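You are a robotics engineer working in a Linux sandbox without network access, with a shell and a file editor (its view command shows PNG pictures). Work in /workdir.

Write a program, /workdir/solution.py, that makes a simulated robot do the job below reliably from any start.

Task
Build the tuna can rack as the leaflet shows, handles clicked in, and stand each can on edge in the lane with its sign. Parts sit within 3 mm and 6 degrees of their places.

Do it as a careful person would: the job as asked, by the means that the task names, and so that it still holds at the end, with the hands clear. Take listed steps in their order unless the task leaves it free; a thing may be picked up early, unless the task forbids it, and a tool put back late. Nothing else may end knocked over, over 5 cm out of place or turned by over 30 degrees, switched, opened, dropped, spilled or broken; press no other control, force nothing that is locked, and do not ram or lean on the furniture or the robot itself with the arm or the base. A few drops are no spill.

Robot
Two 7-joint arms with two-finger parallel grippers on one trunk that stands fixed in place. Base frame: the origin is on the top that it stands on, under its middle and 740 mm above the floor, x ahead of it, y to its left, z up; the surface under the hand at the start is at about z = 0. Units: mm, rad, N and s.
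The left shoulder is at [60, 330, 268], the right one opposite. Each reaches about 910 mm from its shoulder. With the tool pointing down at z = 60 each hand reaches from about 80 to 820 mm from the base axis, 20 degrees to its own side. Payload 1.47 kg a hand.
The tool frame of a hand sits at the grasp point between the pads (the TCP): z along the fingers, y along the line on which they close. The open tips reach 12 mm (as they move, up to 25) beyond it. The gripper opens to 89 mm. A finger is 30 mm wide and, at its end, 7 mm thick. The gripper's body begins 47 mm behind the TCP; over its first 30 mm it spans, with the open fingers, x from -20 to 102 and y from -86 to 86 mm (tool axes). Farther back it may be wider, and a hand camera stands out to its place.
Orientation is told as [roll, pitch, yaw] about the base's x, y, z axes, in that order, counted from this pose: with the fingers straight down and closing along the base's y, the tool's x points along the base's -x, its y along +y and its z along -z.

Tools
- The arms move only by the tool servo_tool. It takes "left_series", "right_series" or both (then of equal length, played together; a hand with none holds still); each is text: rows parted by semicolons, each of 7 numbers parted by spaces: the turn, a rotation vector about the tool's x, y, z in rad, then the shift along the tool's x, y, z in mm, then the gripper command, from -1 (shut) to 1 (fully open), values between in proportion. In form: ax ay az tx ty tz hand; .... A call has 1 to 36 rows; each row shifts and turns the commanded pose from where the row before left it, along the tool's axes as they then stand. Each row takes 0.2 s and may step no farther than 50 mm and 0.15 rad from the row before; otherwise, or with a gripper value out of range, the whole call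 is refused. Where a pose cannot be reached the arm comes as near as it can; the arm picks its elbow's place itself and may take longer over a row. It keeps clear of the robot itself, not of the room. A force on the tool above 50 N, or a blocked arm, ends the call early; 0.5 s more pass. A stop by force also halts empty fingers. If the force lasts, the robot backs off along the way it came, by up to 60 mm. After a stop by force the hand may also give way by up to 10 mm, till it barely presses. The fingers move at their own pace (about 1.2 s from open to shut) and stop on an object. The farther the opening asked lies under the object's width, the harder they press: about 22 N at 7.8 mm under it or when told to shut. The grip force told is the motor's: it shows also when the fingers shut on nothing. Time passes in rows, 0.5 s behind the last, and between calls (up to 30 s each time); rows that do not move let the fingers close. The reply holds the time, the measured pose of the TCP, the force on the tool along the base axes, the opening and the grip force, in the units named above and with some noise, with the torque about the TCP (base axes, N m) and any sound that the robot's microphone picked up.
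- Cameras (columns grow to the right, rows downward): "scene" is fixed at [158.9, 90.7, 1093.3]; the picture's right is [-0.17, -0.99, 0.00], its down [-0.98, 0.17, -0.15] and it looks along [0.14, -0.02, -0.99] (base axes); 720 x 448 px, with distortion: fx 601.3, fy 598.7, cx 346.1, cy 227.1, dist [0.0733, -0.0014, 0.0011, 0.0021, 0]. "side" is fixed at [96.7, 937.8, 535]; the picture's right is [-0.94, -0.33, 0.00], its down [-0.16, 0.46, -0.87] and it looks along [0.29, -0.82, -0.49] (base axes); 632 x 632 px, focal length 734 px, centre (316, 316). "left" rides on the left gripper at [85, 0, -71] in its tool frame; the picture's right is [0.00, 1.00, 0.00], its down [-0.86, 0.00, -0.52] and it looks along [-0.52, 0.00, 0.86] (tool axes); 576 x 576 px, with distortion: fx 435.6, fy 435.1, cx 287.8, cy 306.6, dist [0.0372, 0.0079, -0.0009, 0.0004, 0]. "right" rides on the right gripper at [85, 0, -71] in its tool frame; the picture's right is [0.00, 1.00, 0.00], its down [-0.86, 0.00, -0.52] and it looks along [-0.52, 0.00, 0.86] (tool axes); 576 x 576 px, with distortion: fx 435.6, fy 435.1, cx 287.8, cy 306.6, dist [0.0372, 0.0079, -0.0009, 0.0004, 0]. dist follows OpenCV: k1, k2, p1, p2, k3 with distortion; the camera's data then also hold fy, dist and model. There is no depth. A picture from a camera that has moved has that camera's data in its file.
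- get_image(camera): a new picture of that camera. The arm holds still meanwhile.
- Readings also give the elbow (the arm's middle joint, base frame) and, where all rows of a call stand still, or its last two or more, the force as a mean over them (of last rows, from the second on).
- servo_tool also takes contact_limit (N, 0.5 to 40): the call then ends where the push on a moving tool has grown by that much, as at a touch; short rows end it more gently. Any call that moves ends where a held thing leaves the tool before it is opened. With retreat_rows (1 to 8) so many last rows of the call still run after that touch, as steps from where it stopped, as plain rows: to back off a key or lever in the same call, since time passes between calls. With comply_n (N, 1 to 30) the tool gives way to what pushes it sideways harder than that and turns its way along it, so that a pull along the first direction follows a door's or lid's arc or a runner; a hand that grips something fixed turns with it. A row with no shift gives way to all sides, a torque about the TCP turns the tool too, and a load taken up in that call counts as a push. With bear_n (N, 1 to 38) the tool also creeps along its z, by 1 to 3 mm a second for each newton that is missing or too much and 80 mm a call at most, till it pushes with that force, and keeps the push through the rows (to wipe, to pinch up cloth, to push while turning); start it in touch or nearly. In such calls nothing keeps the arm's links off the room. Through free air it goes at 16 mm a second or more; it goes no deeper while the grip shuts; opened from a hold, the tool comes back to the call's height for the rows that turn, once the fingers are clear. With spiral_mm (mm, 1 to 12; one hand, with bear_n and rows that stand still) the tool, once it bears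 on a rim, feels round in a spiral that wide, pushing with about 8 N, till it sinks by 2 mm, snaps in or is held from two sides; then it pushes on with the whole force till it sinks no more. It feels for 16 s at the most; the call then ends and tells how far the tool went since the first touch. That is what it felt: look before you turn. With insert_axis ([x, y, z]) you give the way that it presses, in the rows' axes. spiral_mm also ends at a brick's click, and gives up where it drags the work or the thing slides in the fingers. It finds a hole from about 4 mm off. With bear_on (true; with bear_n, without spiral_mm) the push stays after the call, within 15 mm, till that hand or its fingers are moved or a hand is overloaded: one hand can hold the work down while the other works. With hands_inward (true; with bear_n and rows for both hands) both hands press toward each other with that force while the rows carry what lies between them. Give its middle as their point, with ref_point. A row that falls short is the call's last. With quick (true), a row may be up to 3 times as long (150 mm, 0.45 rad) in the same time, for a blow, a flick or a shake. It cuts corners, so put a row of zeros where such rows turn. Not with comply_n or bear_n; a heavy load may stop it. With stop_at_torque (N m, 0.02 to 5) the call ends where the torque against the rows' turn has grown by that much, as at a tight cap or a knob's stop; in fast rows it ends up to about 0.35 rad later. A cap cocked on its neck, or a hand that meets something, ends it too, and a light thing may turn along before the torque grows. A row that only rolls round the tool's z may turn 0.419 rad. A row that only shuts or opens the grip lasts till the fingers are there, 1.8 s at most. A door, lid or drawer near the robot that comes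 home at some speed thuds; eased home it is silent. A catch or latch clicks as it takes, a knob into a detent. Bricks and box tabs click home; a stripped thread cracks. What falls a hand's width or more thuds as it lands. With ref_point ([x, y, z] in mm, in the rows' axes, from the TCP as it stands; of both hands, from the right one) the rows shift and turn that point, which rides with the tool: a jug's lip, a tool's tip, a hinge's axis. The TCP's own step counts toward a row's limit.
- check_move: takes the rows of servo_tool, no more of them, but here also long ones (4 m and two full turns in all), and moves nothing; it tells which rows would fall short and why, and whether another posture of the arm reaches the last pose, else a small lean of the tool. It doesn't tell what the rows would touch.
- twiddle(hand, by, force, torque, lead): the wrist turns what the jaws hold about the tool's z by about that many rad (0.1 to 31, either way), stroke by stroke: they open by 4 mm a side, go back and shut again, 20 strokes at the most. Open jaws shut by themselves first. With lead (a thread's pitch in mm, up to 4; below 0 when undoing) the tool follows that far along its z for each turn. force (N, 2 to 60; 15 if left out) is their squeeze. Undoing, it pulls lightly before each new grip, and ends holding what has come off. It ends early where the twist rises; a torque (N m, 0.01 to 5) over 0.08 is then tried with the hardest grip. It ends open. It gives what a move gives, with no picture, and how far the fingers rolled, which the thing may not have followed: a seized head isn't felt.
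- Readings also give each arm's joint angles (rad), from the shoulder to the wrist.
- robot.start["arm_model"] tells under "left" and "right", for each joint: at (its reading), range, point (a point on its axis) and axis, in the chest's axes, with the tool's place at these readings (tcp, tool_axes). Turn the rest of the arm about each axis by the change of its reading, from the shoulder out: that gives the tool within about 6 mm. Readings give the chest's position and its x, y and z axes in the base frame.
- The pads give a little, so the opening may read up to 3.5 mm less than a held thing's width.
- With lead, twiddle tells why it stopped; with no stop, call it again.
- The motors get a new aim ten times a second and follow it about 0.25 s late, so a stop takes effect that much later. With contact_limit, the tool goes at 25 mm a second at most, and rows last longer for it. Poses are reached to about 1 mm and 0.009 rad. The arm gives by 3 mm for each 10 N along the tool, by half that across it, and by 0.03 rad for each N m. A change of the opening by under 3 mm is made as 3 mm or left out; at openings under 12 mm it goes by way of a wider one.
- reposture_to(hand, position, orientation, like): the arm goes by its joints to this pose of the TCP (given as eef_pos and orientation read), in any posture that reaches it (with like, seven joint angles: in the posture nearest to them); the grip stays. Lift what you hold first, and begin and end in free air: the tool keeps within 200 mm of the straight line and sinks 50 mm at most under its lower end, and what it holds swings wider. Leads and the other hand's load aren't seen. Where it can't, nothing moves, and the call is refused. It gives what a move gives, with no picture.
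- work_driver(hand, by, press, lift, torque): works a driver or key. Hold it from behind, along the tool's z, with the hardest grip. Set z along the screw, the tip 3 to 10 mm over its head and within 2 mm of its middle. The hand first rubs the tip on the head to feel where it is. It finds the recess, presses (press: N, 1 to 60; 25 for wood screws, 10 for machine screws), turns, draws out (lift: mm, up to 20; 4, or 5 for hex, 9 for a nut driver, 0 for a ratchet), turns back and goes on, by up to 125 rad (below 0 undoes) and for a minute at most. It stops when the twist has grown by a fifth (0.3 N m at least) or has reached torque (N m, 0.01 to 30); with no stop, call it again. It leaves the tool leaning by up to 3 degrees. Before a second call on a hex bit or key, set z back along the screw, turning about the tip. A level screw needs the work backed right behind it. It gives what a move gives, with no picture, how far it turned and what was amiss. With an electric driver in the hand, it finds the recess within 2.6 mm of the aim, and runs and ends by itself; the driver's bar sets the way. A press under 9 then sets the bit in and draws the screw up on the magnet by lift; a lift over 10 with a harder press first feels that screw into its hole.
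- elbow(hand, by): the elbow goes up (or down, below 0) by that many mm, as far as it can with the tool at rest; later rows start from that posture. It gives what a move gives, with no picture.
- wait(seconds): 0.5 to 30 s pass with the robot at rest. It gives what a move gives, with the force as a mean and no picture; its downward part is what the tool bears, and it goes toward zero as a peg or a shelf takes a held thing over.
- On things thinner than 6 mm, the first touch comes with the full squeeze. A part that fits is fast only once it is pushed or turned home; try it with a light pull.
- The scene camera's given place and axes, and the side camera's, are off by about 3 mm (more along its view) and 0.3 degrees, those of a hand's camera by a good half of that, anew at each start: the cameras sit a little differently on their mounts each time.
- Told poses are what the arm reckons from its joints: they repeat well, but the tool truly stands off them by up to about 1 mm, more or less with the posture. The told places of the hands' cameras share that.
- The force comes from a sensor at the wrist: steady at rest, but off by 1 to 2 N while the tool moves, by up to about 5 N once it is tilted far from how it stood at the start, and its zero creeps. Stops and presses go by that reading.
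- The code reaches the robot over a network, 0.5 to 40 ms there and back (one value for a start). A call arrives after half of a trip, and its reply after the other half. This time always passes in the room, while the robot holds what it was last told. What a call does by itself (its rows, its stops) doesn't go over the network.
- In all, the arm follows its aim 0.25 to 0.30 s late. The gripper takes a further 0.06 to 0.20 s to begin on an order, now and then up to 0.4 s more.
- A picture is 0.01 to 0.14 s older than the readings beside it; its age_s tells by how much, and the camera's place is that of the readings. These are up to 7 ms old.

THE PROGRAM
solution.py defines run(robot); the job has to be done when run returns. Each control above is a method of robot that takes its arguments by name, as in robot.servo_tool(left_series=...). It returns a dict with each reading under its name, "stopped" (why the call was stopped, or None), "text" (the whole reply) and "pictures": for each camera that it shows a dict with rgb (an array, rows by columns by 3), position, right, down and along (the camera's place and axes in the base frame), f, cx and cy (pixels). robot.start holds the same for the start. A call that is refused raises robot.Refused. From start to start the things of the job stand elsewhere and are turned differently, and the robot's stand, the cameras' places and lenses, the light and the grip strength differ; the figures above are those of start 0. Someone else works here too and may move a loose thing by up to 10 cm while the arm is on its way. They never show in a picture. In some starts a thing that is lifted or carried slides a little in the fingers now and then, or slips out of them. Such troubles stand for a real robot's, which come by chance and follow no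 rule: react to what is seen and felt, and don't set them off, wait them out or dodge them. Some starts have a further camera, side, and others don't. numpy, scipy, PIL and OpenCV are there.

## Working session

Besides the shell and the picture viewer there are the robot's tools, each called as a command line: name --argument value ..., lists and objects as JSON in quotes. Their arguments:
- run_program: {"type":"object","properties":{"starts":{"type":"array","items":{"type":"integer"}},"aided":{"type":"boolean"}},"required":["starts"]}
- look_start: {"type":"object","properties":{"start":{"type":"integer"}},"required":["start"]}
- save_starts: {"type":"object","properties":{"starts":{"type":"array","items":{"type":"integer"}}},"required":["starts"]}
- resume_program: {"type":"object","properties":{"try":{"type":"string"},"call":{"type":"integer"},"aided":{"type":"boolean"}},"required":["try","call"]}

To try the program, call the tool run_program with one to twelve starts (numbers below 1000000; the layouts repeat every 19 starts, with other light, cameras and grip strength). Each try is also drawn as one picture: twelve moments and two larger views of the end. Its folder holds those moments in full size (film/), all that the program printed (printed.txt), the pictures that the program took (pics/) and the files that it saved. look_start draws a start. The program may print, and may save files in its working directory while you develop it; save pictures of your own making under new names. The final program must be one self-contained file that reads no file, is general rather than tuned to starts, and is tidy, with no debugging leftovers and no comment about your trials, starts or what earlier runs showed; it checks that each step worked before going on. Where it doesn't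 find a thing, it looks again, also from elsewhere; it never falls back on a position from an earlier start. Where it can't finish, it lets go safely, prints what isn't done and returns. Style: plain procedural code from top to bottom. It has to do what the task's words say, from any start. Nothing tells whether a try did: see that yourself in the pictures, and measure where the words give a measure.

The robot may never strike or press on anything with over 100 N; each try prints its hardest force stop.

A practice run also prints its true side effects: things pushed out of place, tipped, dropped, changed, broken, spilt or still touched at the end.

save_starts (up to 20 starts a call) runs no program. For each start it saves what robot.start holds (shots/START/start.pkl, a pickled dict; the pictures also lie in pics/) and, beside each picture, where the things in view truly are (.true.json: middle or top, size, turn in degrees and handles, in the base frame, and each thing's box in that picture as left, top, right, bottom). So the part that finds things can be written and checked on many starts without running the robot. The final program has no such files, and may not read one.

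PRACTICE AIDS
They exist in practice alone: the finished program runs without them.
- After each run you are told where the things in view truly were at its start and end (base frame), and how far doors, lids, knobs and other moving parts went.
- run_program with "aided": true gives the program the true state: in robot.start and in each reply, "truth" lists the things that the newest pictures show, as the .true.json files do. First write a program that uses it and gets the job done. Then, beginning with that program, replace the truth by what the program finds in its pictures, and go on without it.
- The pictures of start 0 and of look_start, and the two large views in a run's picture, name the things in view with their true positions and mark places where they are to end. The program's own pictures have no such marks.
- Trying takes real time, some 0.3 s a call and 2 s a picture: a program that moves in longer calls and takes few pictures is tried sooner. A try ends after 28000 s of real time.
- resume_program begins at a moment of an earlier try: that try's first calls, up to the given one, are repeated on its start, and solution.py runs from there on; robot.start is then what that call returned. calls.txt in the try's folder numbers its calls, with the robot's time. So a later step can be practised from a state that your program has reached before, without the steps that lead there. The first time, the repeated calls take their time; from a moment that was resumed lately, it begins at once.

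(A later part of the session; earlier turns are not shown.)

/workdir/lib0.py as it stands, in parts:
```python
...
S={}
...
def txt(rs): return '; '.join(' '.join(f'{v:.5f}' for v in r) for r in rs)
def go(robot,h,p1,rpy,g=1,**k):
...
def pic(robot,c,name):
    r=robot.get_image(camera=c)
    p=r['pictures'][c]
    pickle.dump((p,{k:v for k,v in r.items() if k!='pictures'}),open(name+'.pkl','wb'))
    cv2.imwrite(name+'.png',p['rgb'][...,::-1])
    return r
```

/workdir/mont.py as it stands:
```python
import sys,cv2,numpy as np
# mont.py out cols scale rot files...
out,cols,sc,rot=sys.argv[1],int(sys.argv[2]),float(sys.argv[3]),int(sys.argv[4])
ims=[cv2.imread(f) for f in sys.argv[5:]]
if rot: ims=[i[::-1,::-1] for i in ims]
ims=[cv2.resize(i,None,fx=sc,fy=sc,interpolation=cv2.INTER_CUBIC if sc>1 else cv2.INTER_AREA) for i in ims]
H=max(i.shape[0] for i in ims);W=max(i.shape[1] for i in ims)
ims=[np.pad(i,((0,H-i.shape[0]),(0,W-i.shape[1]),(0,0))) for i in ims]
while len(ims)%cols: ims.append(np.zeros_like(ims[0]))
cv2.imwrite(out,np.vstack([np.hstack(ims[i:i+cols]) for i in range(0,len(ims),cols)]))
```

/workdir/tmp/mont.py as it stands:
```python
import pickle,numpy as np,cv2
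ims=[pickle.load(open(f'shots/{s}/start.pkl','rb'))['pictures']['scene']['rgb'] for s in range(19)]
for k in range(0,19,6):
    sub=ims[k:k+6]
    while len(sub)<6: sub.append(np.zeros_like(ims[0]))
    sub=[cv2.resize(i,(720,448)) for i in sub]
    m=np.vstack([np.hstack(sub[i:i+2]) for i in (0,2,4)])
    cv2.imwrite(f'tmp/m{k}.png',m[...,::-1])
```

View /workdir/tmp/a.png

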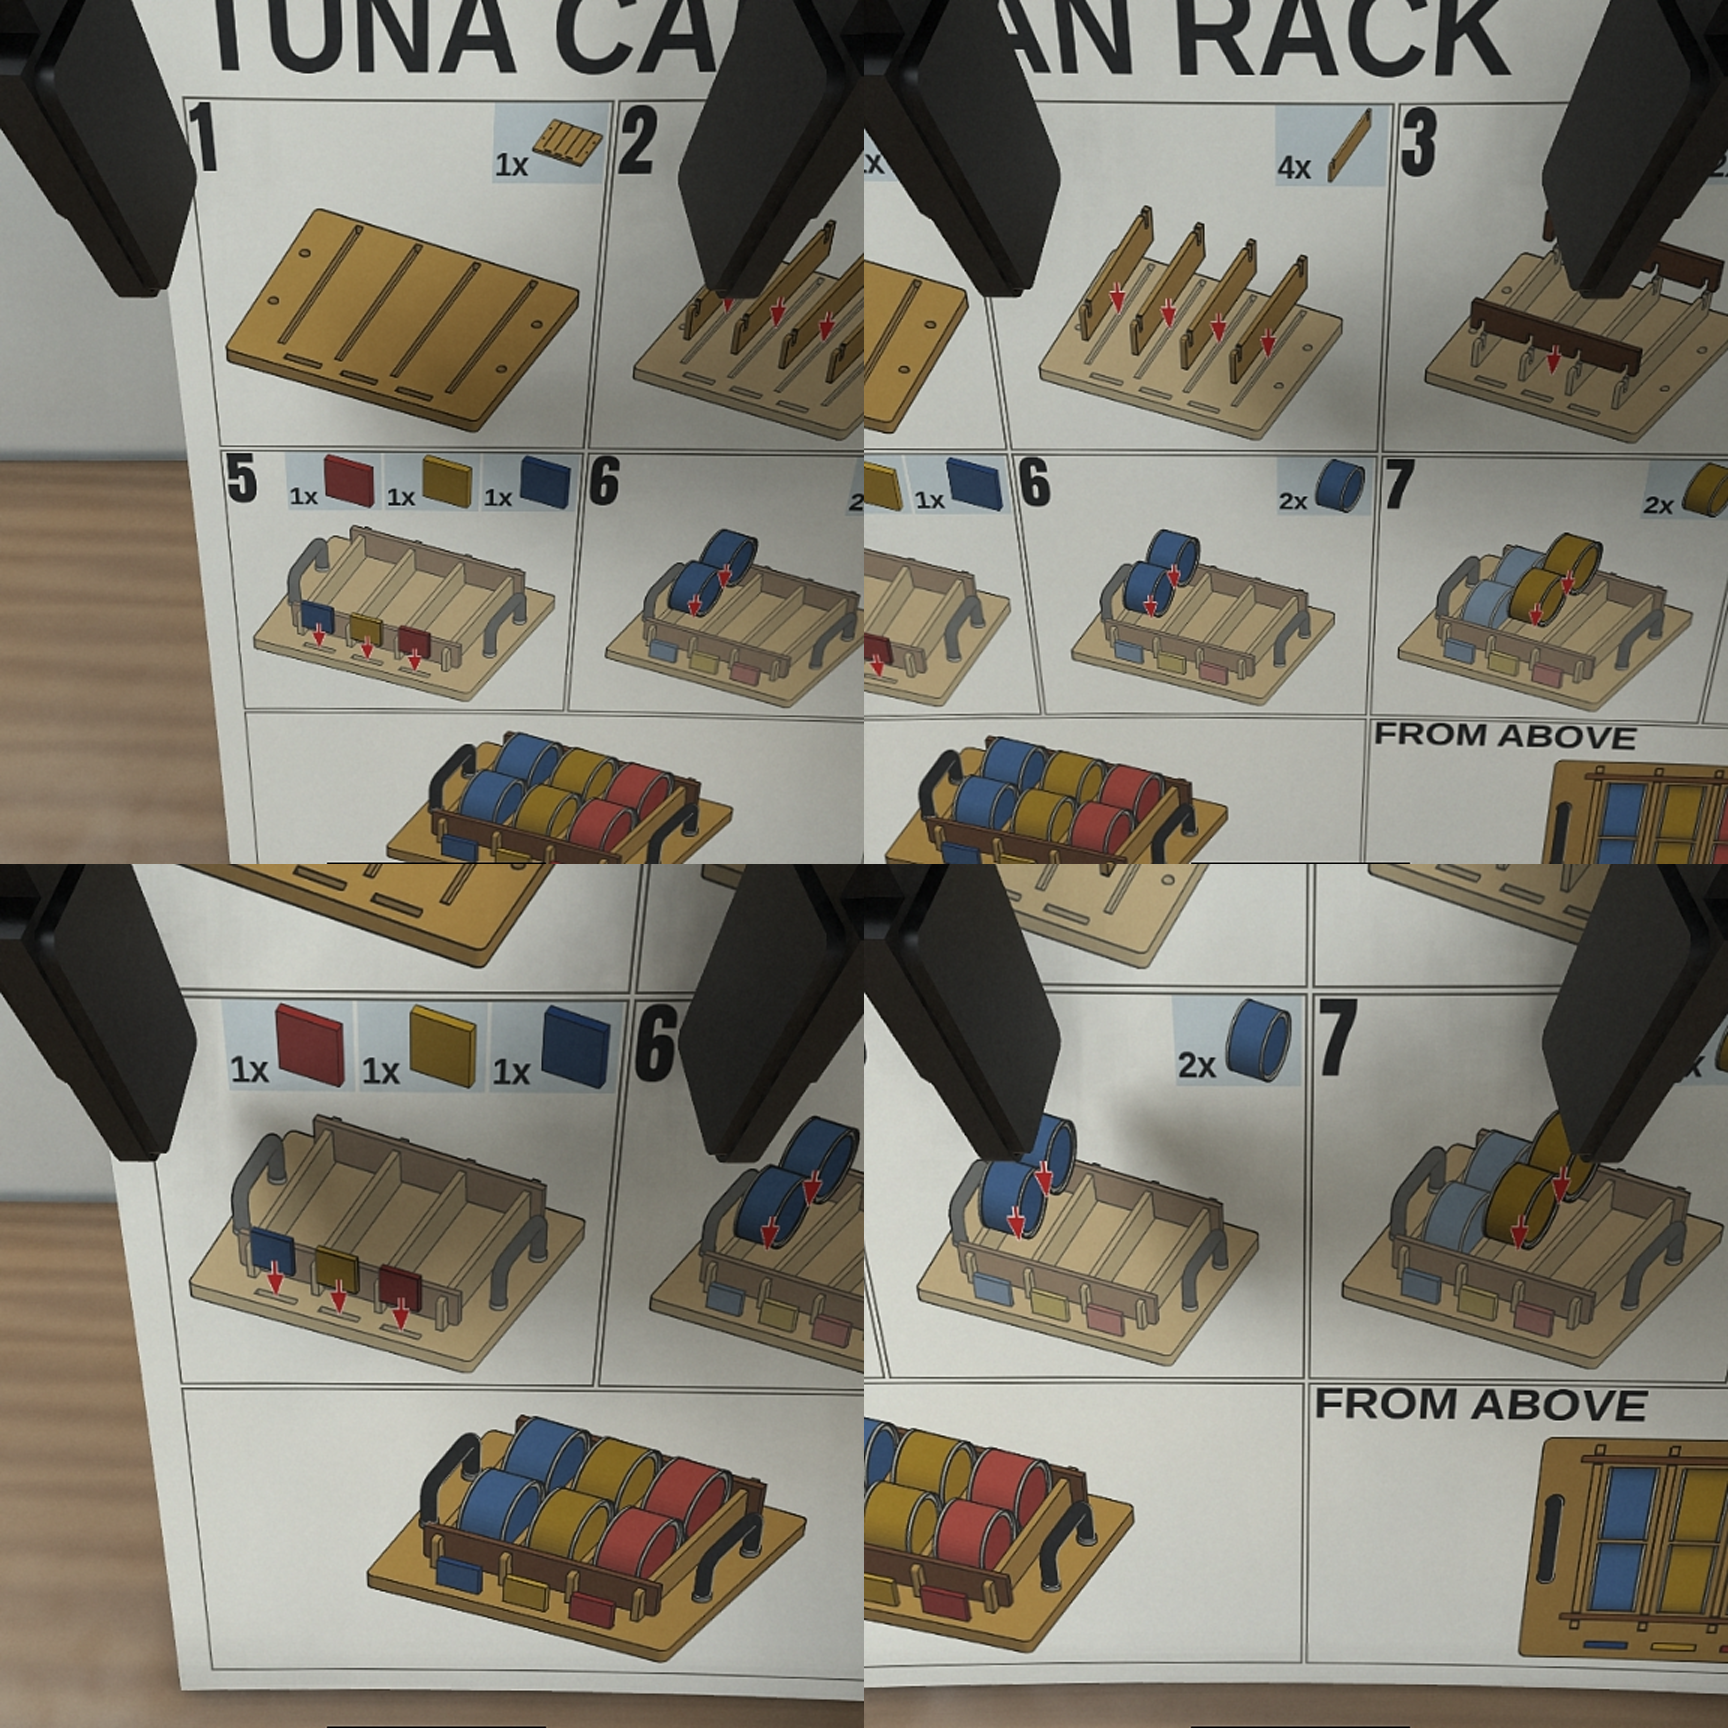

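View /workdir/tmp/b.png

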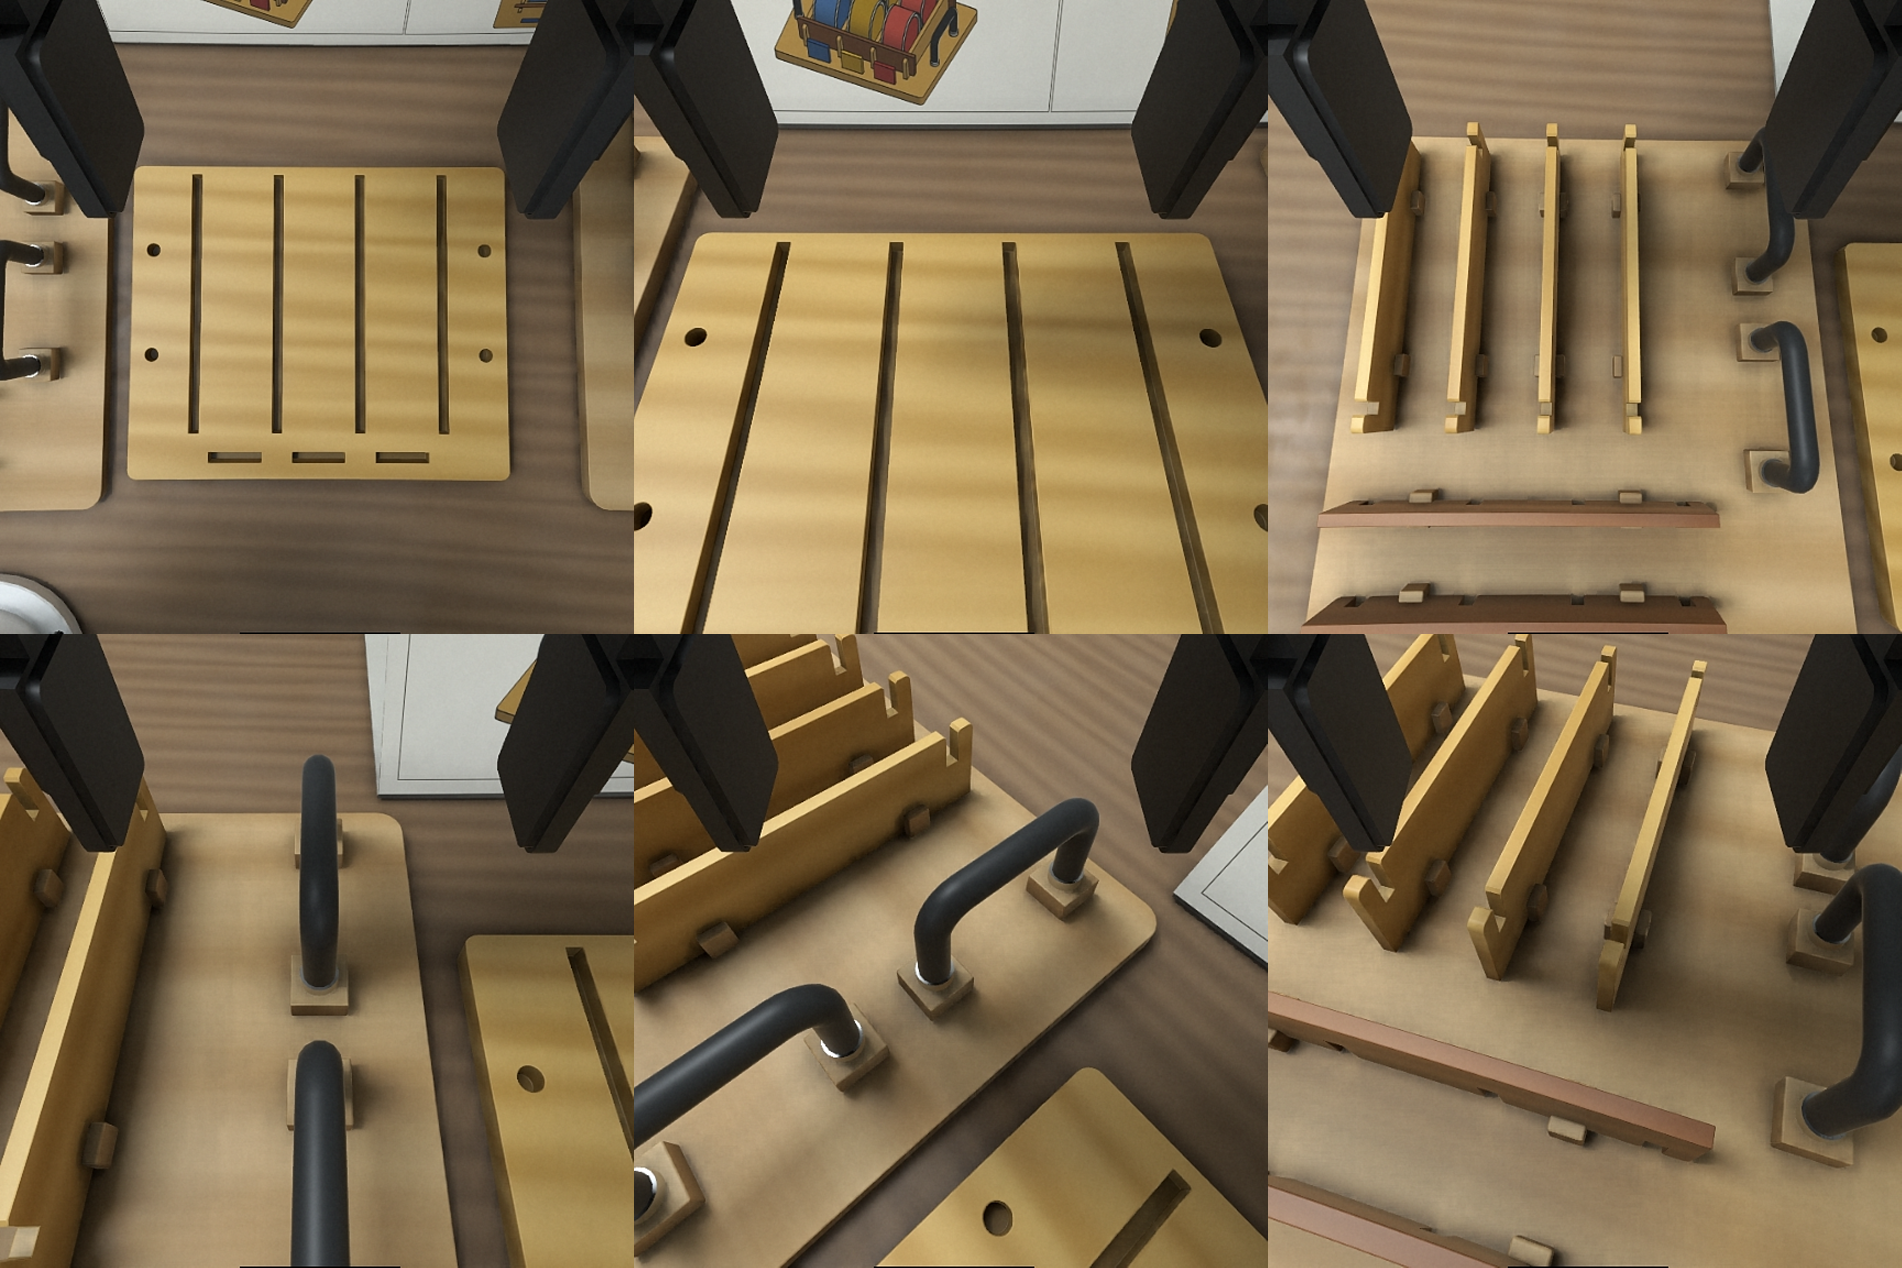

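```bash
cd /workdir; cat > vis.py <<'E'
import numpy as np,cv2,pickle
def load(f):
    p,r=pickle.load(open(f,'rb')); return p
def project(p,X):
    X=np.asarray(X,float)
    d=X-p['position']
    z=d@p['along']; x=d@p['right']/z; y=d@p['down']/z
    k1,k2,p1,p2,k3=p.get('dist',np.zeros(5))
    r2=x*x+y*y; s=1+r2*(k1+r2*(k2+r2*k3))
    return np.stack([p['cx']+p['f']*(x*s+2*p1*x*y+p2*(r2+2*x*x)),p['cy']+p.get('fy',p['f'])*(y*s+p1*(r2+2*y*y)+2*p2*x*y)],-1)
def rect(p,o,u,v,ur,vr,res):
    a=np.arange(ur[0],ur[1],res);b=np.arange(vr[0],vr[1],res)
    X=np.array(o,float)+a[None,:,None]*np.array(u,float)+b[:,None,None]*np.array(v,float)
    uv=project(p,X).astype(np.float32)
    return cv2.remap(p['rgb'],uv[...,0],uv[...,1],cv2.INTER_CUBIC)
def grid(im,ur,vr,res,step=10):
    im=im.copy()
    for a in range(int(np.ceil(ur[0]/step))*step,int(ur[1]),step):
        x=int(round((a-ur[0])/res)); im[::4,x]=(0,255,255); cv2.putText(im,str(a),(x+1,10),0,0.33,(255,0,255),1)
    for a in range(int(np.ceil(vr[0]/step))*step,int(vr[1]),step):
        x=int(round((a-vr[0])/res)); im[x,::4]=(0,255,255); cv2.putText(im,str(a),(1,x-1),0,0.33,(255,0,255),1)
    return im
def save(f,im): cv2.imwrite(f,im[...,::-1])
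E
python3 - <<'E'
from vis import *
p=load('runs/003_start1/base1.pkl')
ur,vr=(-135,135),(-115,115)
im=rect(p,[288,117,14],[0,-1,0],[1,0,0],ur,vr,0.2)
save('tmp/a.png',grid(im,ur,vr,0.2))
E
```

```text
(no output)
```

View /workdir/tmp/a.png

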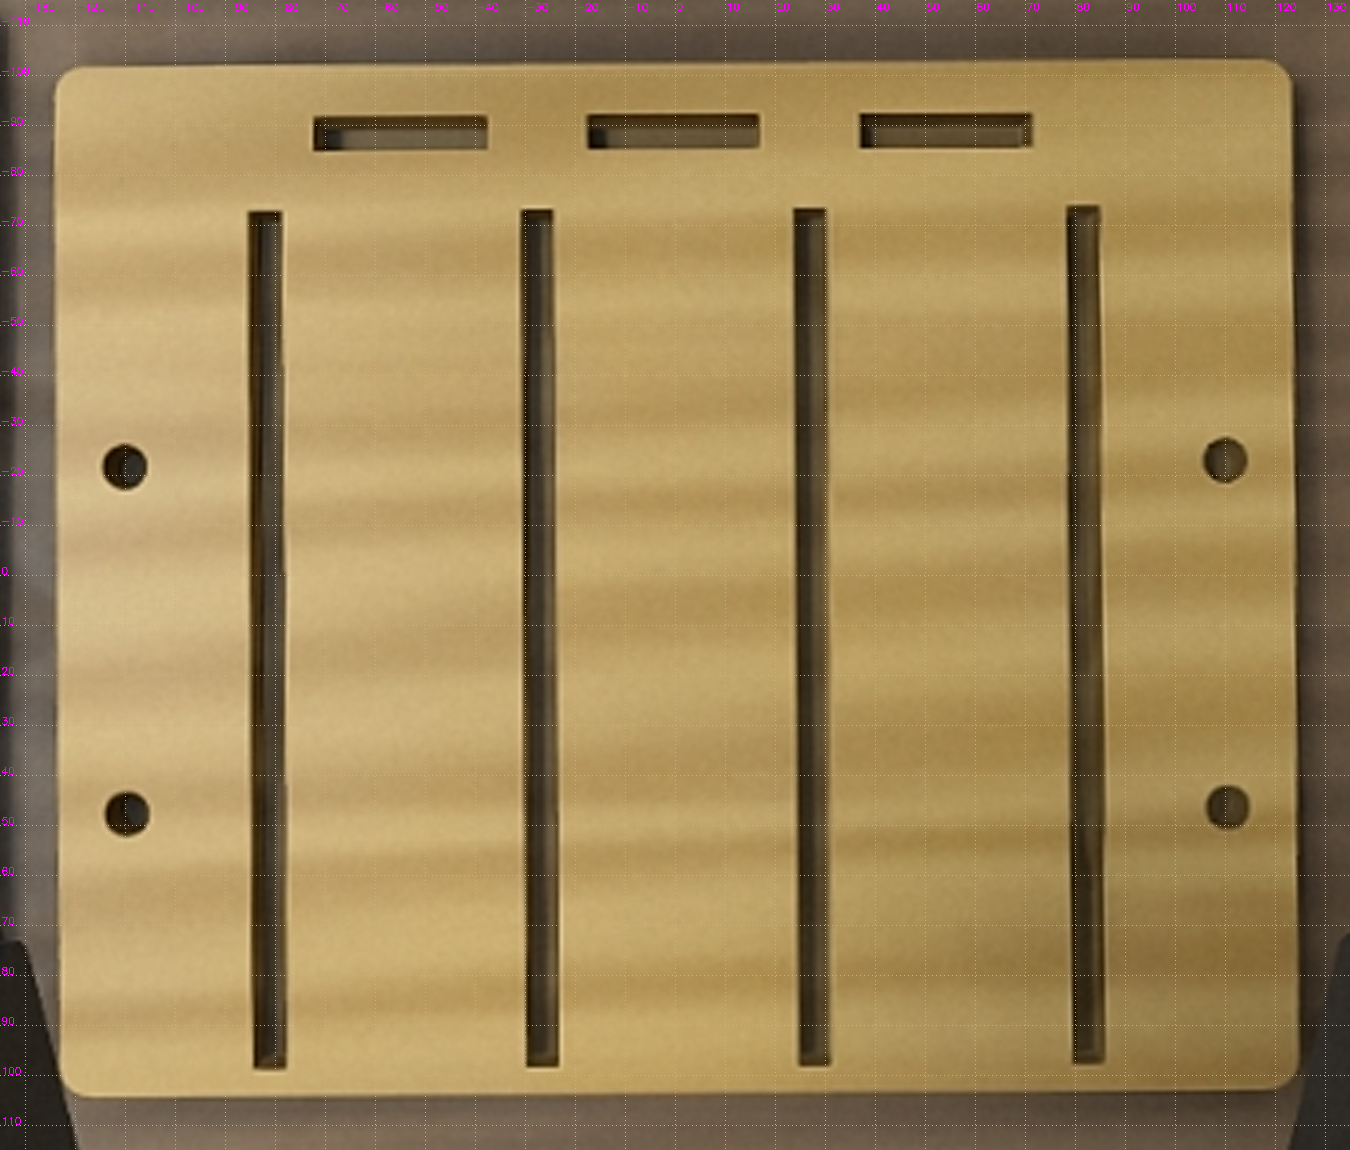

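```bash
cd /workdir; cat > kin.py <<'E'
import numpy as np, pickle
from scipy.spatial.transform import Rotation as Rot
R0=np.diag([-1.,1.,-1.])
def rot(rpy): return Rot.from_euler('xyz',rpy).as_matrix()@R0
def fk(m,q,chest=np.array([0,0,268.])):
    R=np.eye(3);t=chest.copy(); P=[];A=[]
    for p,a,d in zip(np.array(m['point']),np.array(m['axis']),np.array(q)-m['at']):
        a=a/np.linalg.norm(a)
        P.append(R@p+t);A.append(R@a)
        Q=Rot.from_rotvec(a*d).as_matrix()
        t=t+R@(p-Q@p);R=R@Q
    return R@m['tcp']+t,R@np.array(m['tool_axes']).T,np.array(P),np.array(A)
def ik(m,p,R,q0,qref=None,it=100):
    q=np.array(q0,float);lo,hi=np.array(m['range']).T
    for i in range(it):
        t,Rt,P,A=fk(m,q)
        e=np.r_[(p-t)/300,Rot.from_matrix(R@Rt.T).as_rotvec()]
        J=np.vstack([np.cross(A,t-P).T/300,A.T])
        Jp=J.T@np.linalg.inv(J@J.T+1e-4*np.eye(6))
        dq=Jp@e
        if qref is not None: dq+=(np.eye(7)-Jp@J)@(np.array([0,0,-q[2],0,-q[4],0,0])*0.2)
        dq*=min(1,0.3/np.abs(dq).max())
        q=np.clip(q+dq,lo,hi)
    return q,np.linalg.norm(e)*300
E
python3 - <<'E'
from kin import *
np.set_printoptions(precision=2,suppress=True,linewidth=150)
d=pickle.load(open('shots/1/start.pkl','rb'))
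for h in ('left','right'):
    m=d['arm_model'][h]
    t,R,P,A=fk(m,np.zeros(7)); print(t,R,P,A,sep='\n')
m=d['arm_model']['left']
print(fk(m,[-1.583, -2.019, 1.157, 2.578, 1.48, 2.168, 3.06])[0],[380.3, 301.9, 110.6])
for p,y in [((195,430,45),90),((195,430,45),-90),((178,414,45),-90),((178,414,45),90),((195,380,45),-90),((195,380,145),-90),((240,430,45),-90),((365,375,50),180),((365,375,50),0),((290,100,50),180),((290,100,50),90),((290,100,50),0),((290,100,50),-90),((140,100,50),90)]:
    az=np.arctan2(p[1]-330,p[0]-60)
    j7=(np.radians(y)-az)%(2*np.pi)-np.pi
    q,e=ik(m,np.array(p,float),rot([0,0,np.radians(y)]),[-az,-0.3,0,2.5,0,1,j7],1)
    print(p,y,q,round(e,1),fk(m,q)[2][3])
E
```

```text
[ -41.    330.13 1150.25]
[[-1. -0. -0.]
 [ 0. -1.  0.]
 [-0.  0.  1.]]
[[  60.    330.    268.  ]
 [  60.    330.    268.  ]
 [  59.99  329.99  561.02]
 [ 112.53  329.99  560.98]
 [  34.94  330.02  903.44]
 [  34.94  330.02  903.44]
 [ -41.03  330.07 1000.45]]
[[ 0.  0. -1.]
 [ 0.  1.  0.]
 [ 0. -0. -1.]
 [ 0.  1. -0.]
 [ 0. -0. -1.]
 [-0.  1. -0.]
 [ 0. -0. -1.]]
[ -40.84 -330.04 1150.29]
[[-1. -0.  0.]
 [ 0. -1. -0.]
 [ 0. -0.  1.]]
[[  60.   -330.    268.  ]
 [  60.   -330.    268.  ]
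 [  59.97 -330.    561.03]
 [ 112.54 -330.06  561.06]
 [  35.15 -329.94  903.55]
 [  35.15 -329.94  903.55]
 [ -40.85 -329.98 1000.49]]
[[ 0.  0.  1.]
 [ 0.  1.  0.]
 [ 0.  0.  1.]
 [ 0.  1.  0.]
 [ 0.  0.  1.]
 [ 0.  1.  0.]
 [ 0. -0.  1.]]
[380.43 301.78 110.59] [380.3, 301.9, 110.6]
(195, 430, 45) 90 [-0.64 -1.   -0.    3.16  0.    0.83 -2.21] 97.9 [-114.55  200.78  471.55]
(195, 430, 45) -90 [-0.64 -0.99 -0.    3.16  0.    0.82  0.93] 97.4 [-113.92  201.17  472.33]
(178, 414, 45) -90 [-0.62 -2.02  0.    3.16  0.    1.69  0.95] 174.7 [-173.29  163.94  186.78]
(178, 414, 45) 90 [-0.62 -2.02  0.    3.16  0.    1.69 -2.19] 174.4 [-173.35  164.01  186.78]
(195, 380, 45) -90 [-0.35 -2.02  0.    3.16  0.    1.69  1.22] 173.2 [-208.52  230.5   186.78]
(195, 380, 145) -90 [-0.35 -1.42 -0.    3.13  0.    1.43  1.22] 0.0 [-204.34  232.08  363.58]
(240, 430, 45) -90 [-0.51 -0.58 -0.    3.16  0.    0.56  1.06] 4.3 [-41.76 273.45 541.95]
(365, 375, 50) 180 [-0.15 -0.16  0.    2.82 -0.    0.48 -0.15] 0.0 [ 66.37 330.93 565.59]
(365, 375, 50) 0 [-0.15 -0.16  0.    2.82 -0.    0.48  2.99] 0.0 [ 66.24 330.91 565.59]
(290, 100, 50) 180 [ 0.79 -0.1   0.    2.76 -0.    0.48  0.79] 0.0 [ 75.91 314.08 564.8 ]
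(290, 100, 50) 90 [ 0.79 -0.1   0.    2.76 -0.    0.48 -0.79] 0.0 [ 75.84 314.13 564.81]
(290, 100, 50) 0 [ 0.79 -0.1   0.    2.76 -0.    0.48 -2.36] 0.0 [ 75.78 314.21 564.82]
(290, 100, 50) -90 [ 0.79 -0.1   0.    2.76 -0.    0.48  2.36] 0.0 [ 75.84 314.15 564.81]
(140, 100, 50) 90 [ 1.24 -0.4   0.    3.04 -0.    0.51 -0.33] 0.0 [ 37.98 393.38 557.99]
```

```bash
cd /workdir; cat > tmp/t.py <<'E'
import sys; sys.path.insert(0,'/workdir')
from kin import *
np.set_printoptions(precision=2,suppress=True,linewidth=150)
d=pickle.load(open('shots/1/start.pkl','rb'))
m=d['arm_model']['left']
rng=np.random.default_rng(0)
lo,hi=np.array(m['range']).T
for p,y in [((178,414,55),-90),((195,430,55),-90),((199,382,55),-90)]:
    print(p,y)
    out=[]
    for i in range(120):
        q,e=ik(m,np.array(p,float),rot([0,0,np.radians(y)]),rng.uniform(lo,hi),None,60)
        if e<0.3: out.append((q,fk(m,q)[2][3],fk(m,q)[2][4]))
    out.sort(key=lambda o:-o[1][2])
    for o in out[::2]: print(*o)
E
python3 tmp/t.py
```

```text
(178, 414, 55) -90
[-0.28 -0.23 -0.28  2.86  3.01 -0.5  -2.01] [ 40.24 339.33 564.85] [246.93 446.09 301.84]
[ 2.13  0.23 -2.82  2.86 -2.99 -0.5  -2.4 ] [ 64.24 305.84 564.64] [229.08 470.34 301.84]
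[ 3.05  0.24  2.72  2.86  2.94 -0.51 -1.89] [ 33.8  349.49 563.86] [250.11 438.08 301.84]
[-1.79 -0.44  0.87  2.92 -2.54 -0.6  -3.05] [119.15 248.01 547.96] [184.64 489.73 301.84]
[ 1.22  0.53 -2.19  2.94 -2.41 -0.66  3.05] [141.97 229.73 536.  ] [171.4  489.73 301.84]
[-2.28  0.74  2.08  2.99  2.21 -0.82 -0.89] [-20.93 494.64 502.4 ] [237.2  366.43 301.84]
[ 0.84  1.17 -1.91  3.05 -1.95 -1.21  2.5 ] [273.17 167.65 397.6 ] [132.37 474.73 301.84]
[ 0.72  1.65 -1.78  3.09 -1.77 -1.66  2.34] [314.23 175.63 256.38] [123.59 466.98 301.84]
[-1.96  1.65  1.78  3.09  1.77 -1.66 -0.44] [ -2.66 620.75 256.38] [210.35 345.34 301.84]
(195, 430, 55) -90
[ 1.76  0.18 -2.5   2.79 -2.92 -0.51 -2.51] [ 88.8  312.83 563.76] [239.58 491.6  301.84]
[-1.68 -0.25  0.87  2.8  -2.76 -0.53 -2.73] [104.53 294.92 560.21] [225.34 499.72 301.84]
[ 1.19  0.39 -2.1   2.84 -2.51 -0.6  -3.05] [134.92 265.04 548.65] [201.61 505.74 301.84]
[-2.06 -0.5   1.1   2.87 -2.38 -0.67  3.05] [157.24 246.52 536.65] [188.4  505.73 301.84]
[-2.06 -0.5   1.1   2.87 -2.38 -0.67  3.05] [157.24 246.52 536.65] [188.4  505.73 301.84]
[-2.08  1.08  1.87  2.97  1.95 -1.14 -0.69] [-18.12 573.67 420.05] [243.68 371.74 301.84]
[ 1.18 -1.63 -1.39  3.    1.74 -1.65 -0.52] [ -3.18 620.77 260.41] [233.08 364.33 301.84]
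[ 1.18 -1.63 -1.39  3.01  1.74 -1.66 -0.52] [ -2.91 620.78 258.84] [233.01 364.29 301.84]
[-1.45 -2.02  1.47  3.16  1.46  2.02  0.1 ] [ 79.1   59.87 144.46] [187.48 354.45 301.84]
[-1.45 -2.02  1.47  3.16  1.46  2.02  0.1 ] [ 79.1   59.87 144.46] [187.48 354.45 301.84]
(199, 382, 55) -90
[-0.1  -0.21 -0.21  2.85  3.05 -0.5  -1.8 ] [ 48.64 339.78 565.28] [272.99 399.45 301.84]
[-2.96  0.23  2.7   2.85  2.94 -0.51 -1.64] [ 43.5  355.63 564.09] [274.81 387.5  301.84]
[ 0.64 -0.33 -0.77  2.88  2.69 -0.55 -1.28] [ 33.37 395.54 557.12] [271.94 360.69 301.84]
[ 0.95 -0.51 -0.97  2.93  2.42 -0.66 -0.91] [ 26.13 451.16 537.76] [259.11 335.58 301.84]
[ 1.06 -0.63 -1.03  2.96  2.29 -0.74 -0.75] [ 25.5  483.18 520.87] [250.85 326.53 301.84]
[ 1.23 -0.9  -1.15  3.01  2.08 -0.96 -0.49] [ 32.34 549.3  467.35] [235.12 315.23 301.84]
[ 1.1   1.14 -1.91  3.04 -1.96 -1.18  2.78] [221.1  121.45 406.38] [172.05 453.05 301.84]
[ 1.    1.51 -1.81  3.07 -1.81 -1.53  2.65] [259.89 111.4  297.26] [162.87 448.84 301.84]
[ 0.98  1.65 -1.77  3.08 -1.77 -1.66  2.61] [266.38 115.81 256.8 ] [160.73 447.64 301.84]
[-1.69  1.65  1.77  3.08  1.77 -1.66 -0.19] [ 75.01 627.07 256.8 ] [213.34 307.49 301.84]
```

```bash
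cd /workdir; cat > ex2.py <<'E'
def rp(robot,h,p,rpy,q0=None):
    m=robot.start['arm_model'][h]
    sg=1 if h=='right' else -1
    az=np.arctan2(p[1]+330*sg,p[0]-60)
    j7=-sg*((rpy[2]-az)%(2*np.pi)-np.pi)
    q,e=ik(m,np.array(p,float),rot(rpy),q0 or [sg*az,-0.3,0,2.5,0,1,j7],None if q0 else 1)
    t=time.time()
    try:
        r=S['r']=robot.reposture_to(hand=h,position=list(map(float,p)),orientation=list(map(float,rpy)),like=[float(x) for x in q])
    except robot.Refused as ex:
        print('REFUSED',p,rpy,q.round(2),e,ex); return
    print(h,'rp',p,np.round(rpy,3),q.round(2),round(e,2),'->',r[h+'_eef_pos'],r[h+'_orientation'],r['stopped'],'t',r['time_s'],'J',r[h+'_joint angles'],round(time.time()-t,2))
    return r
def raw(robot,h,rs,**k):
    r=S['r']=robot.servo_tool(**{h+'_series':txt(rs)},**k)
    print(h,'raw',np.round(np.sum(rs,0)[:6],3),rs[-1][6],'->',r[h+'_eef_pos'],r[h+'_orientation'],'F',r[h+'_wrist_force'],'w',r[h+'_gripper_width'],r[h+'_finger_force'],r['stopped'],'t',r['time_s'])
    return r
def run(robot):
    S['r']=robot.start
    pi=np.pi
    r=rp(robot,'left',[365,420,200],[0,0,pi]); print(r['text'])
    for i in range(3): raw(robot,'left',[[0,0,0,0,0,0,1]])
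    for i in range(5): raw(robot,'left',[[0,0,0,0.3,0,0,1]])
    for i in range(5): raw(robot,'left',[[0,0,0.002,0,0.2,0,1]])
    raw(robot,'left',[[0,0,0,0,0,40,1]]*2)
    for i in range(2): raw(robot,'left',[[0,0,0,0,0,0,1]])
    raw(robot,'left',[[0,0,0,0,0,-40,1]]*2+[[0,0,0,0,0,0,1]]*2)
    raw(robot,'left',[[0,0,0.15,40,0,0,1]])
    raw(robot,'left',[[0,0,0,0,0,0,1]])
    pic(robot,'left','trayA')
    rp(robot,'left',[330,100,150],[0,0,pi/2])
    R=Rot.from_euler('z',pi/2).as_matrix()@rot([0,-1.02,0])
    rp(robot,'right',[330,-100,200],[0,-1.02,pi/2])
    pic(robot,'right','f89')
    for w in (60,46,38,24,12,6,0):
        raw(robot,'left',[[0,0,0,0,0,0,w/44.5-1]])
        pic(robot,'right',f'f{w}')
        pic(robot,'left',f'own{w}')
    rp(robot,'left',[330,100,150],[0,0,pi])
    pic(robot,'right','fside')
    raw(robot,'left',[[0,0,0,0,0,0,1]])
    rp(robot,'right',[330,-300,250],[0,0,pi/2])
    rp(robot,'left',[195,430,200],[0,0,-pi/2],[-1.68,-0.25,0.87,2.8,-2.76,-0.53,-2.73])
    pic(robot,'side','flip')
    pic(robot,'left','rails')
    go(robot,'left',[195,430,90],[0,0,-pi/2])
    pic(robot,'side','flip2')
    go(robot,'left',[195,430,150],[0,0,-pi/2])
    go(robot,'left',[290,110,150],[0,0,-pi/2])
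    pic(robot,'side','flip3')
    go(robot,'left',[290,110,150],[0,0,-pi])
E
(cat lib0.py; sed -n '5,$p' kin.py; cat ex2.py) > solution.py
```

```text
(no output)
```

run_program --starts '[1]'

```text
start 1: the program ran to its end; ended at 56 s after 58 calls; force stops 0; side effects: none; picture: runs/004_start1/film.png
truly, at the start (base frame, mm): can rack base middle [288.0, 117.0, 7.0], turned -90.0 degrees; lane panel middle [365.0, 510.0, 30.0], turned 0.0 degrees; lane panel middle [365.0, 465.0, 30.0], turned 0.0 degrees; lane panel middle [365.0, 420.0, 30.0], turned 0.0 degrees; lane panel middle [365.0, 375.0, 30.0], turned 0.0 degrees; cross rail middle [240.0, 430.0, 27.0], turned -90.0 degrees; cross rail middle [195.0, 430.0, 27.0], turned -90.0 degrees; brine sign middle [215.0, -200.0, 28.0], turned -90.0 degrees; brine tuna can middle [406.0, -285.0, 43.0], turned -180.0 degrees; brine tuna can middle [316.0, -115.0, 43.0], turned -180.0 degrees; oil sign middle [215.0, -285.0, 28.0], turned -90.0 degrees; oil tuna can middle [406.0, -115.0, 43.0], turned -180.0 degrees; oil tuna can middle [316.0, -200.0, 43.0], turned -180.0 degrees; chilli sign middle [215.0, -115.0, 28.0], turned -90.0 degrees; chilli tuna can middle [406.0, -200.0, 43.0], turned -180.0 degrees; chilli tuna can middle [316.0, -285.0, 43.0], turned -180.0 degrees
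truly, at the end (base frame, mm): can rack base middle [288.0, 117.0, 7.0], turned -90.0 degrees; lane panel middle [365.0, 510.0, 30.0], turned 0.0 degrees; lane panel middle [365.0, 465.0, 30.0], turned 0.0 degrees; lane panel middle [365.0, 420.0, 30.0], turned 0.0 degrees; lane panel middle [365.0, 375.0, 30.0], turned 0.0 degrees; cross rail middle [240.0, 430.0, 27.0], turned -90.0 degrees; cross rail middle [195.0, 430.0, 27.0], turned -90.0 degrees; brine sign middle [215.0, -200.0, 28.0], turned -90.0 degrees; brine tuna can middle [406.0, -285.0, 43.0], turned -180.0 degrees; brine tuna can middle [316.0, -115.0, 43.0], turned -180.0 degrees; oil sign middle [215.0, -285.0, 28.0], turned -90.0 degrees; oil tuna can middle [406.0, -115.0, 43.0], turned -180.0 degrees; oil tuna can middle [316.0, -200.0, 43.0], turned -180.0 degrees; chilli sign middle [215.0, -115.0, 28.0], turned -90.0 degrees; chilli tuna can middle [406.0, -200.0, 43.0], turned -180.0 degrees; chilli tuna can middle [316.0, -285.0, 43.0], turned -180.0 degrees
.005, -1.021, 1.564] None t 26.4 J [1.253, -0.895, -1.03, 2.908, 0.513, 0.469, 1.445] 5.74
left raw [0. 0. 0. 0. 0. 0.] 0.348314606741573 -> [330.6, 100.2, 149.9] [0.002, 0.004, 1.571] F [0.2, 0.0, -0.2] w 59.8 0.1 None t 27.9
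left raw [0. 0. 0. 0. 0. 0.] 0.03370786516853941 -> [330.6, 100.2, 149.9] [0.002, 0.004, 1.571] F [0.1, -0.2, 0.0] w 45.9 0.1 None t 29.1
left raw [0. 0. 0. 0. 0. 0.] -0.1460674157303371 -> [330.6, 100.2, 149.8] [0.002, 0.004, 1.571] F [0.0, -0.2, -0.1] w 38.1 0.1 None t 30.2
left raw [0. 0. 0. 0. 0. 0.] -0.4606741573033708 -> [330.6, 100.2, 149.8] [0.002, 0.004, 1.571] F [0.2, 0.0, -0.1] w 24.1 0.1 None t 31.5
left raw [0. 0. 0. 0. 0. 0.] -0.7303370786516854 -> [330.6, 100.2, 149.7] [0.002, 0.004, 1.571] F [0.2, -0.1, -0.1] w 11.9 0.0 None t 32.8
left raw [0. 0. 0. 0. 0. 0.] -0.8651685393258427 -> [330.6, 100.3, 149.7] [0.002, 0.004, 1.571] F [0.3, -0.3, -0.1] w 6.1 0.0 None t 34.1
left raw [0. 0. 0. 0. 0. 0.] -1.0 -> [330.6, 100.3, 149.6] [0.002, 0.004, 1.571] F [0.0, -0.1, 0.0] w 0.0 22.7 None t 35.4
left rp [330, 100, 150] [0.    0.    3.142] [ 0.71 -0.28 -0.    2.57  0.    0.85  0.71] 0.0 -> [330.2, 100.4, 149.7] [-0.002, -0.002, -3.14] None t 38.0 J [0.654, -0.278, 0.051, 2.567, 0.017, 0.853, 0.693] 2.99
left raw [0 0 0 0 0 0] 1 -> [330.2, 100.4, 149.6] [-0.002, -0.002, -3.14] F [0.2, -0.2, 0.1] w 88.7 0.0 None t 40.0
right rp [330, -300, 250] [0.    0.    1.571] [ 0.11 -0.72 -0.    2.59  0.    1.27  1.68] 0.0 -> [329.7, -300.2, 249.6] [-0.004, 0.0, 1.567] None t 42.2 J [0.084, -0.728, 0.021, 2.594, 0.014, 1.272, 1.67] 2.17
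left rp [195, 430, 200] [ 0.     0.    -1.571] [-1.55 -0.65  0.56  2.61 -2.78 -1.13 -2.82] 0.0 -> [194.3, 430.0, 200.1] [0.002, 0.002, -1.567] None t 47.1 J [-1.566, -0.66, 0.564, 2.616, -2.77, -1.131, -2.834] 5.42
left go [195 430  90] -> [195.2, 428.7, 89.7] [-0.002, -0.004, -1.574] F [0.0, -0.5, -0.1] w 88.7 0.0 None t 48.4 J [-1.625, -0.405, 0.764, 2.786, -2.707, -0.705, -2.819] [] 1.2
left go [195 430 150] -> [195.0, 431.4, 150.2] [0.002, 0.002, -1.576] F [0.1, -0.4, 0.0] w 88.7 0.0 None t 49.5 J [-1.58, -0.574, 0.637, 2.707, -2.733, -0.955, -2.845] [] 1.02
left go [290 110 150] -> [291.9, 111.0, 149.9] [0.0, 0.002, -1.566] F [0.2, -0.3, -0.1] w 88.7 0.0 None t 53.1 J [-1.14, -0.593, 1.536, 2.224, -2.449, -1.061, -1.562] [] 3.96
left go [290 110 150] -> [289.7, 109.5, 150.3] [0.003, -0.005, 3.142] F [0.3, -0.4, 0.1] w 88.7 0.1 None t 56.2 J [-1.278, -0.246, 1.887, 2.175, -2.836, -0.915, -2.716] [] 2.77
```

```bash
cd /workdir/runs/004_start1; cut -c1-220 printed.txt | head -48;  python3 ../../mont.py ../../tmp/a.png 3 1.1 1 f89.png f60.png f46.png f24.png f6.png fside.png;  python3 ../../mont.py ../../tmp/b.png 3 1 0 flip.png flip2.png flip3.png rails.png trayA.png own6.png
```

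```text
left rp [365, 420, 200] [0.    0.    3.142] [-0.29 -0.5  -0.    2.59  0.    1.05 -0.29] 0.0 -> [365.0, 419.8, 199.8] [0.002, 0.0, 3.141] None t 3.7 J [-0.271, -0.496, -0.016, 2.59, -0.007, 1.049, -0.281] 3.82
time_s: 3.7
left_eef_pos: [365.0, 419.8, 199.8]
left_orientation: [0.002, 0.0, 3.141]
left_wrist_force: [0.2, -0.1, 0.1]
left_ft_torque: [0.01, 0.04, 0.01]
left_gripper_width: 88.7
left_finger_force: 0.0
left_joint angles: [-0.271, -0.496, -0.016, 2.59, -0.007, 1.049, -0.281]
left_elbow: [-30.0, 305.8, 550.9]
right_eef_pos: [456.9, -75.6, 259.8]
right_orientation: [0.002, -0.002, 0.002]
right_wrist_force: [0.3, 0.0, 0.2]
right_ft_torque: [0.0, 0.04, 0.0]
right_gripper_width: 88.7
right_finger_force: 0.1
right_joint angles: [0.473, -0.014, 0.096, 1.965, 0.002, 1.189, -2.573]
right_elbow: [100.0, -304.1, 562.0]
chest position: [-0.1, -0.2, 268.1]
chest axes: [[1.0, 0.0, 0.0], [0.0, 1.0, 0.0], [0.0, 0.0, 1.0]]
left raw [0 0 0 0 0 0] 1 -> [365.1, 420.1, 200.1] [0.002, 0.0, -3.14] F [0.2, 0.0, 0.0] w 88.7 0.1 None t 4.5
left raw [0 0 0 0 0 0] 1 -> [365.1, 420.1, 200.1] [0.002, 0.0, -3.14] F [0.3, -0.3, 0.1] w 88.7 0.2 None t 5.2
left raw [0 0 0 0 0 0] 1 -> [365.1, 420.1, 200.0] [0.002, 0.0, -3.14] F [0.1, -0.2, 0.1] w 88.7 0.1 None t 6.0
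left raw [0.  0.  0.  0.3 0.  0. ] 1 -> [365.1, 420.1, 200.1] [0.002, 0.0, -3.14] F [0.2, 0.0, 0.0] w 88.7 0.0 None t 6.8
left raw [0.  0.  0.  0.3 0.  0. ] 1 -> [365.1, 420.1, 200.1] [0.002, 0.0, -3.14] F [0.2, -0.1, 0.0] w 88.7 0.1 None t 7.6
left raw [0.  0.  0.  0.3 0.  0. ] 1 -> [366.0, 420.5, 200.2] [0.002, 0.0, -3.14] F [0.1, -0.1, 0.2] w 88.7 0.2 None t 8.3
left raw [0.  0.  0.  0.3 0.  0. ] 1 -> [365.9, 420.4, 200.1] [0.002, 0.0, -3.14] F [0.3, 0.0, 0.1] w 88.7 0.1 None t 9.1
left raw [0.  0.  0.  0.3 0.  0. ] 1 -> [366.6, 419.6, 200.2] [0.002, 0.0, -3.14] F [0.2, -0.2, -0.1] w 88.7 0.0 None t 9.9
left raw [0.    0.    0.002 0.    0.2   0.   ] 1 -> [366.5, 419.7, 200.2] [0.002, 0.0, -3.14] F [0.3, -0.1, 0.0] w 88.7 0.0 None t 10.7
left raw [0.    0.    0.002 0.    0.2   0.   ] 1 -> [366.5, 419.7, 200.2] [0.002, 0.0, -3.14] F [0.2, -0.1, 0.0] w 88.7 0.1 None t 11.5
left raw [0.    0.    0.002 0.    0.2   0.   ] 1 -> [366.5, 419.7, 200.1] [0.002, 0.0, 3.133] F [0.2, -0.1, -0.2] w 88.7 0.0 None t 12.2
left raw [0.    0.    0.002 0.    0.2   0.   ] 1 -> [366.5, 419.7, 200.1] [0.002, 0.0, 3.134] F [0.2, -0.3, -0.2] w 88.7 0.0 None t 13.0
left raw [0.    0.    0.002 0.    0.2   0.   ] 1 -> [366.6, 419.7, 200.1] [0.002, 0.0, 3.134] F [0.1, -0.1, 0.0] w 88.7 0.1 None t 13.8
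left raw [ 0  0  0  0  0 80] 1 -> [365.6, 418.5, 119.9] [0.004, -0.003, 3.134] F [-0.1, -0.4, 0.2] w 88.7 0.1 None t 14.8
left raw [0 0 0 0 0 0] 1 -> [366.5, 419.1, 120.0] [0.002, 0.0, 3.135] F [0.0, -0.3, 0.2] w 88.7 0.1 None t 15.5
left raw [0 0 0 0 0 0] 1 -> [366.5, 419.1, 120.0] [0.002, 0.0, 3.135] F [0.1, -0.1, 0.3] w 88.7 0.1 None t 16.3
left raw [  0   0   0   0   0 -80] 1 -> [366.6, 419.4, 199.9] [0.002, 0.0, 3.135] F [0.1, -0.3, 0.0] w 88.7 0.1 None t 17.7
left raw [ 0.    0.    0.15 40.    0.    0.  ] 1 -> [406.9, 418.5, 199.6] [0.003, -0.003, 2.979] F [0.4, -0.3, -0.2] w 88.7 0.0 None t 18.5
left raw [0 0 0 0 0 0] 1 -> [406.5, 418.2, 199.4] [0.002, -0.002, 2.981] F [0.0, -0.4, 0.1] w 88.7 0.0 None t 19.2
left rp [330, 100, 150] [0.    0.    1.571] [ 0.71 -0.28 -0.    2.57  0.    0.85 -0.86] 0.0 -> [330.2, 99.5, 150.0] [0.0, 0.002, 1.569] None t 21.1 J [0.691, -0.278, 0.014, 2.569, 0.007, 0.85, -0.873] 1.94
right rp [330, -100, 200] [ 0.    -1.02   1.571] [ 1.27 -0.92 -1.06  2.91  0.45  0.45  1.49] 0.01 -> [330.1, -100.2, 200.1] [0.005, -1.021, 1.564] None t 26.4 J [1.253, -0.895, -1.03, 2.908, 0.513, 0.469, 1.445] 5.74
left raw [0. 0. 0. 0. 0. 0.] 0.348314606741573 -> [330.6, 100.2, 149.9] [0.002, 0.004, 1.571] F [0.2, 0.0, -0.2] w 59.8 0.1 None t 27.9
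left raw [0. 0. 0. 0. 0. 0.] 0.03370786516853941 -> [330.6, 100.2, 149.9] [0.002, 0.004, 1.571] F [0.1, -0.2, 0.0] w 45.9 0.1 None t 29.1
left raw [0. 0. 0. 0. 0. 0.] -0.1460674157303371 -> [330.6, 100.2, 149.8] [0.002, 0.004, 1.571] F [0.0, -0.2, -0.1] w 38.1 0.1 None t 30.2
left raw [0. 0. 0. 0. 0. 0.] -0.4606741573033708 -> [330.6, 100.2, 149.8] [0.002, 0.004, 1.571] F [0.2, 0.0, -0.1] w 24.1 0.1 None t 31.5
left raw [0. 0. 0. 0. 0. 0.] -0.7303370786516854 -> [330.6, 100.2, 149.7] [0.002, 0.004, 1.571] F [0.2, -0.1, -0.1] w 11.9 0.0 None t 32.8
left raw [0. 0. 0. 0. 0. 0.] -0.8651685393258427 -> [330.6, 100.3, 149.7] [0.002, 0.004, 1.571] F [0.3, -0.3, -0.1] w 6.1 0.0 None t 34.1
left raw [0. 0. 0. 0. 0. 0.] -1.0 -> [330.6, 100.3, 149.6] [0.002, 0.004, 1.571] F [0.0, -0.1, 0.0] w 0.0 22.7 None t 35.4
```

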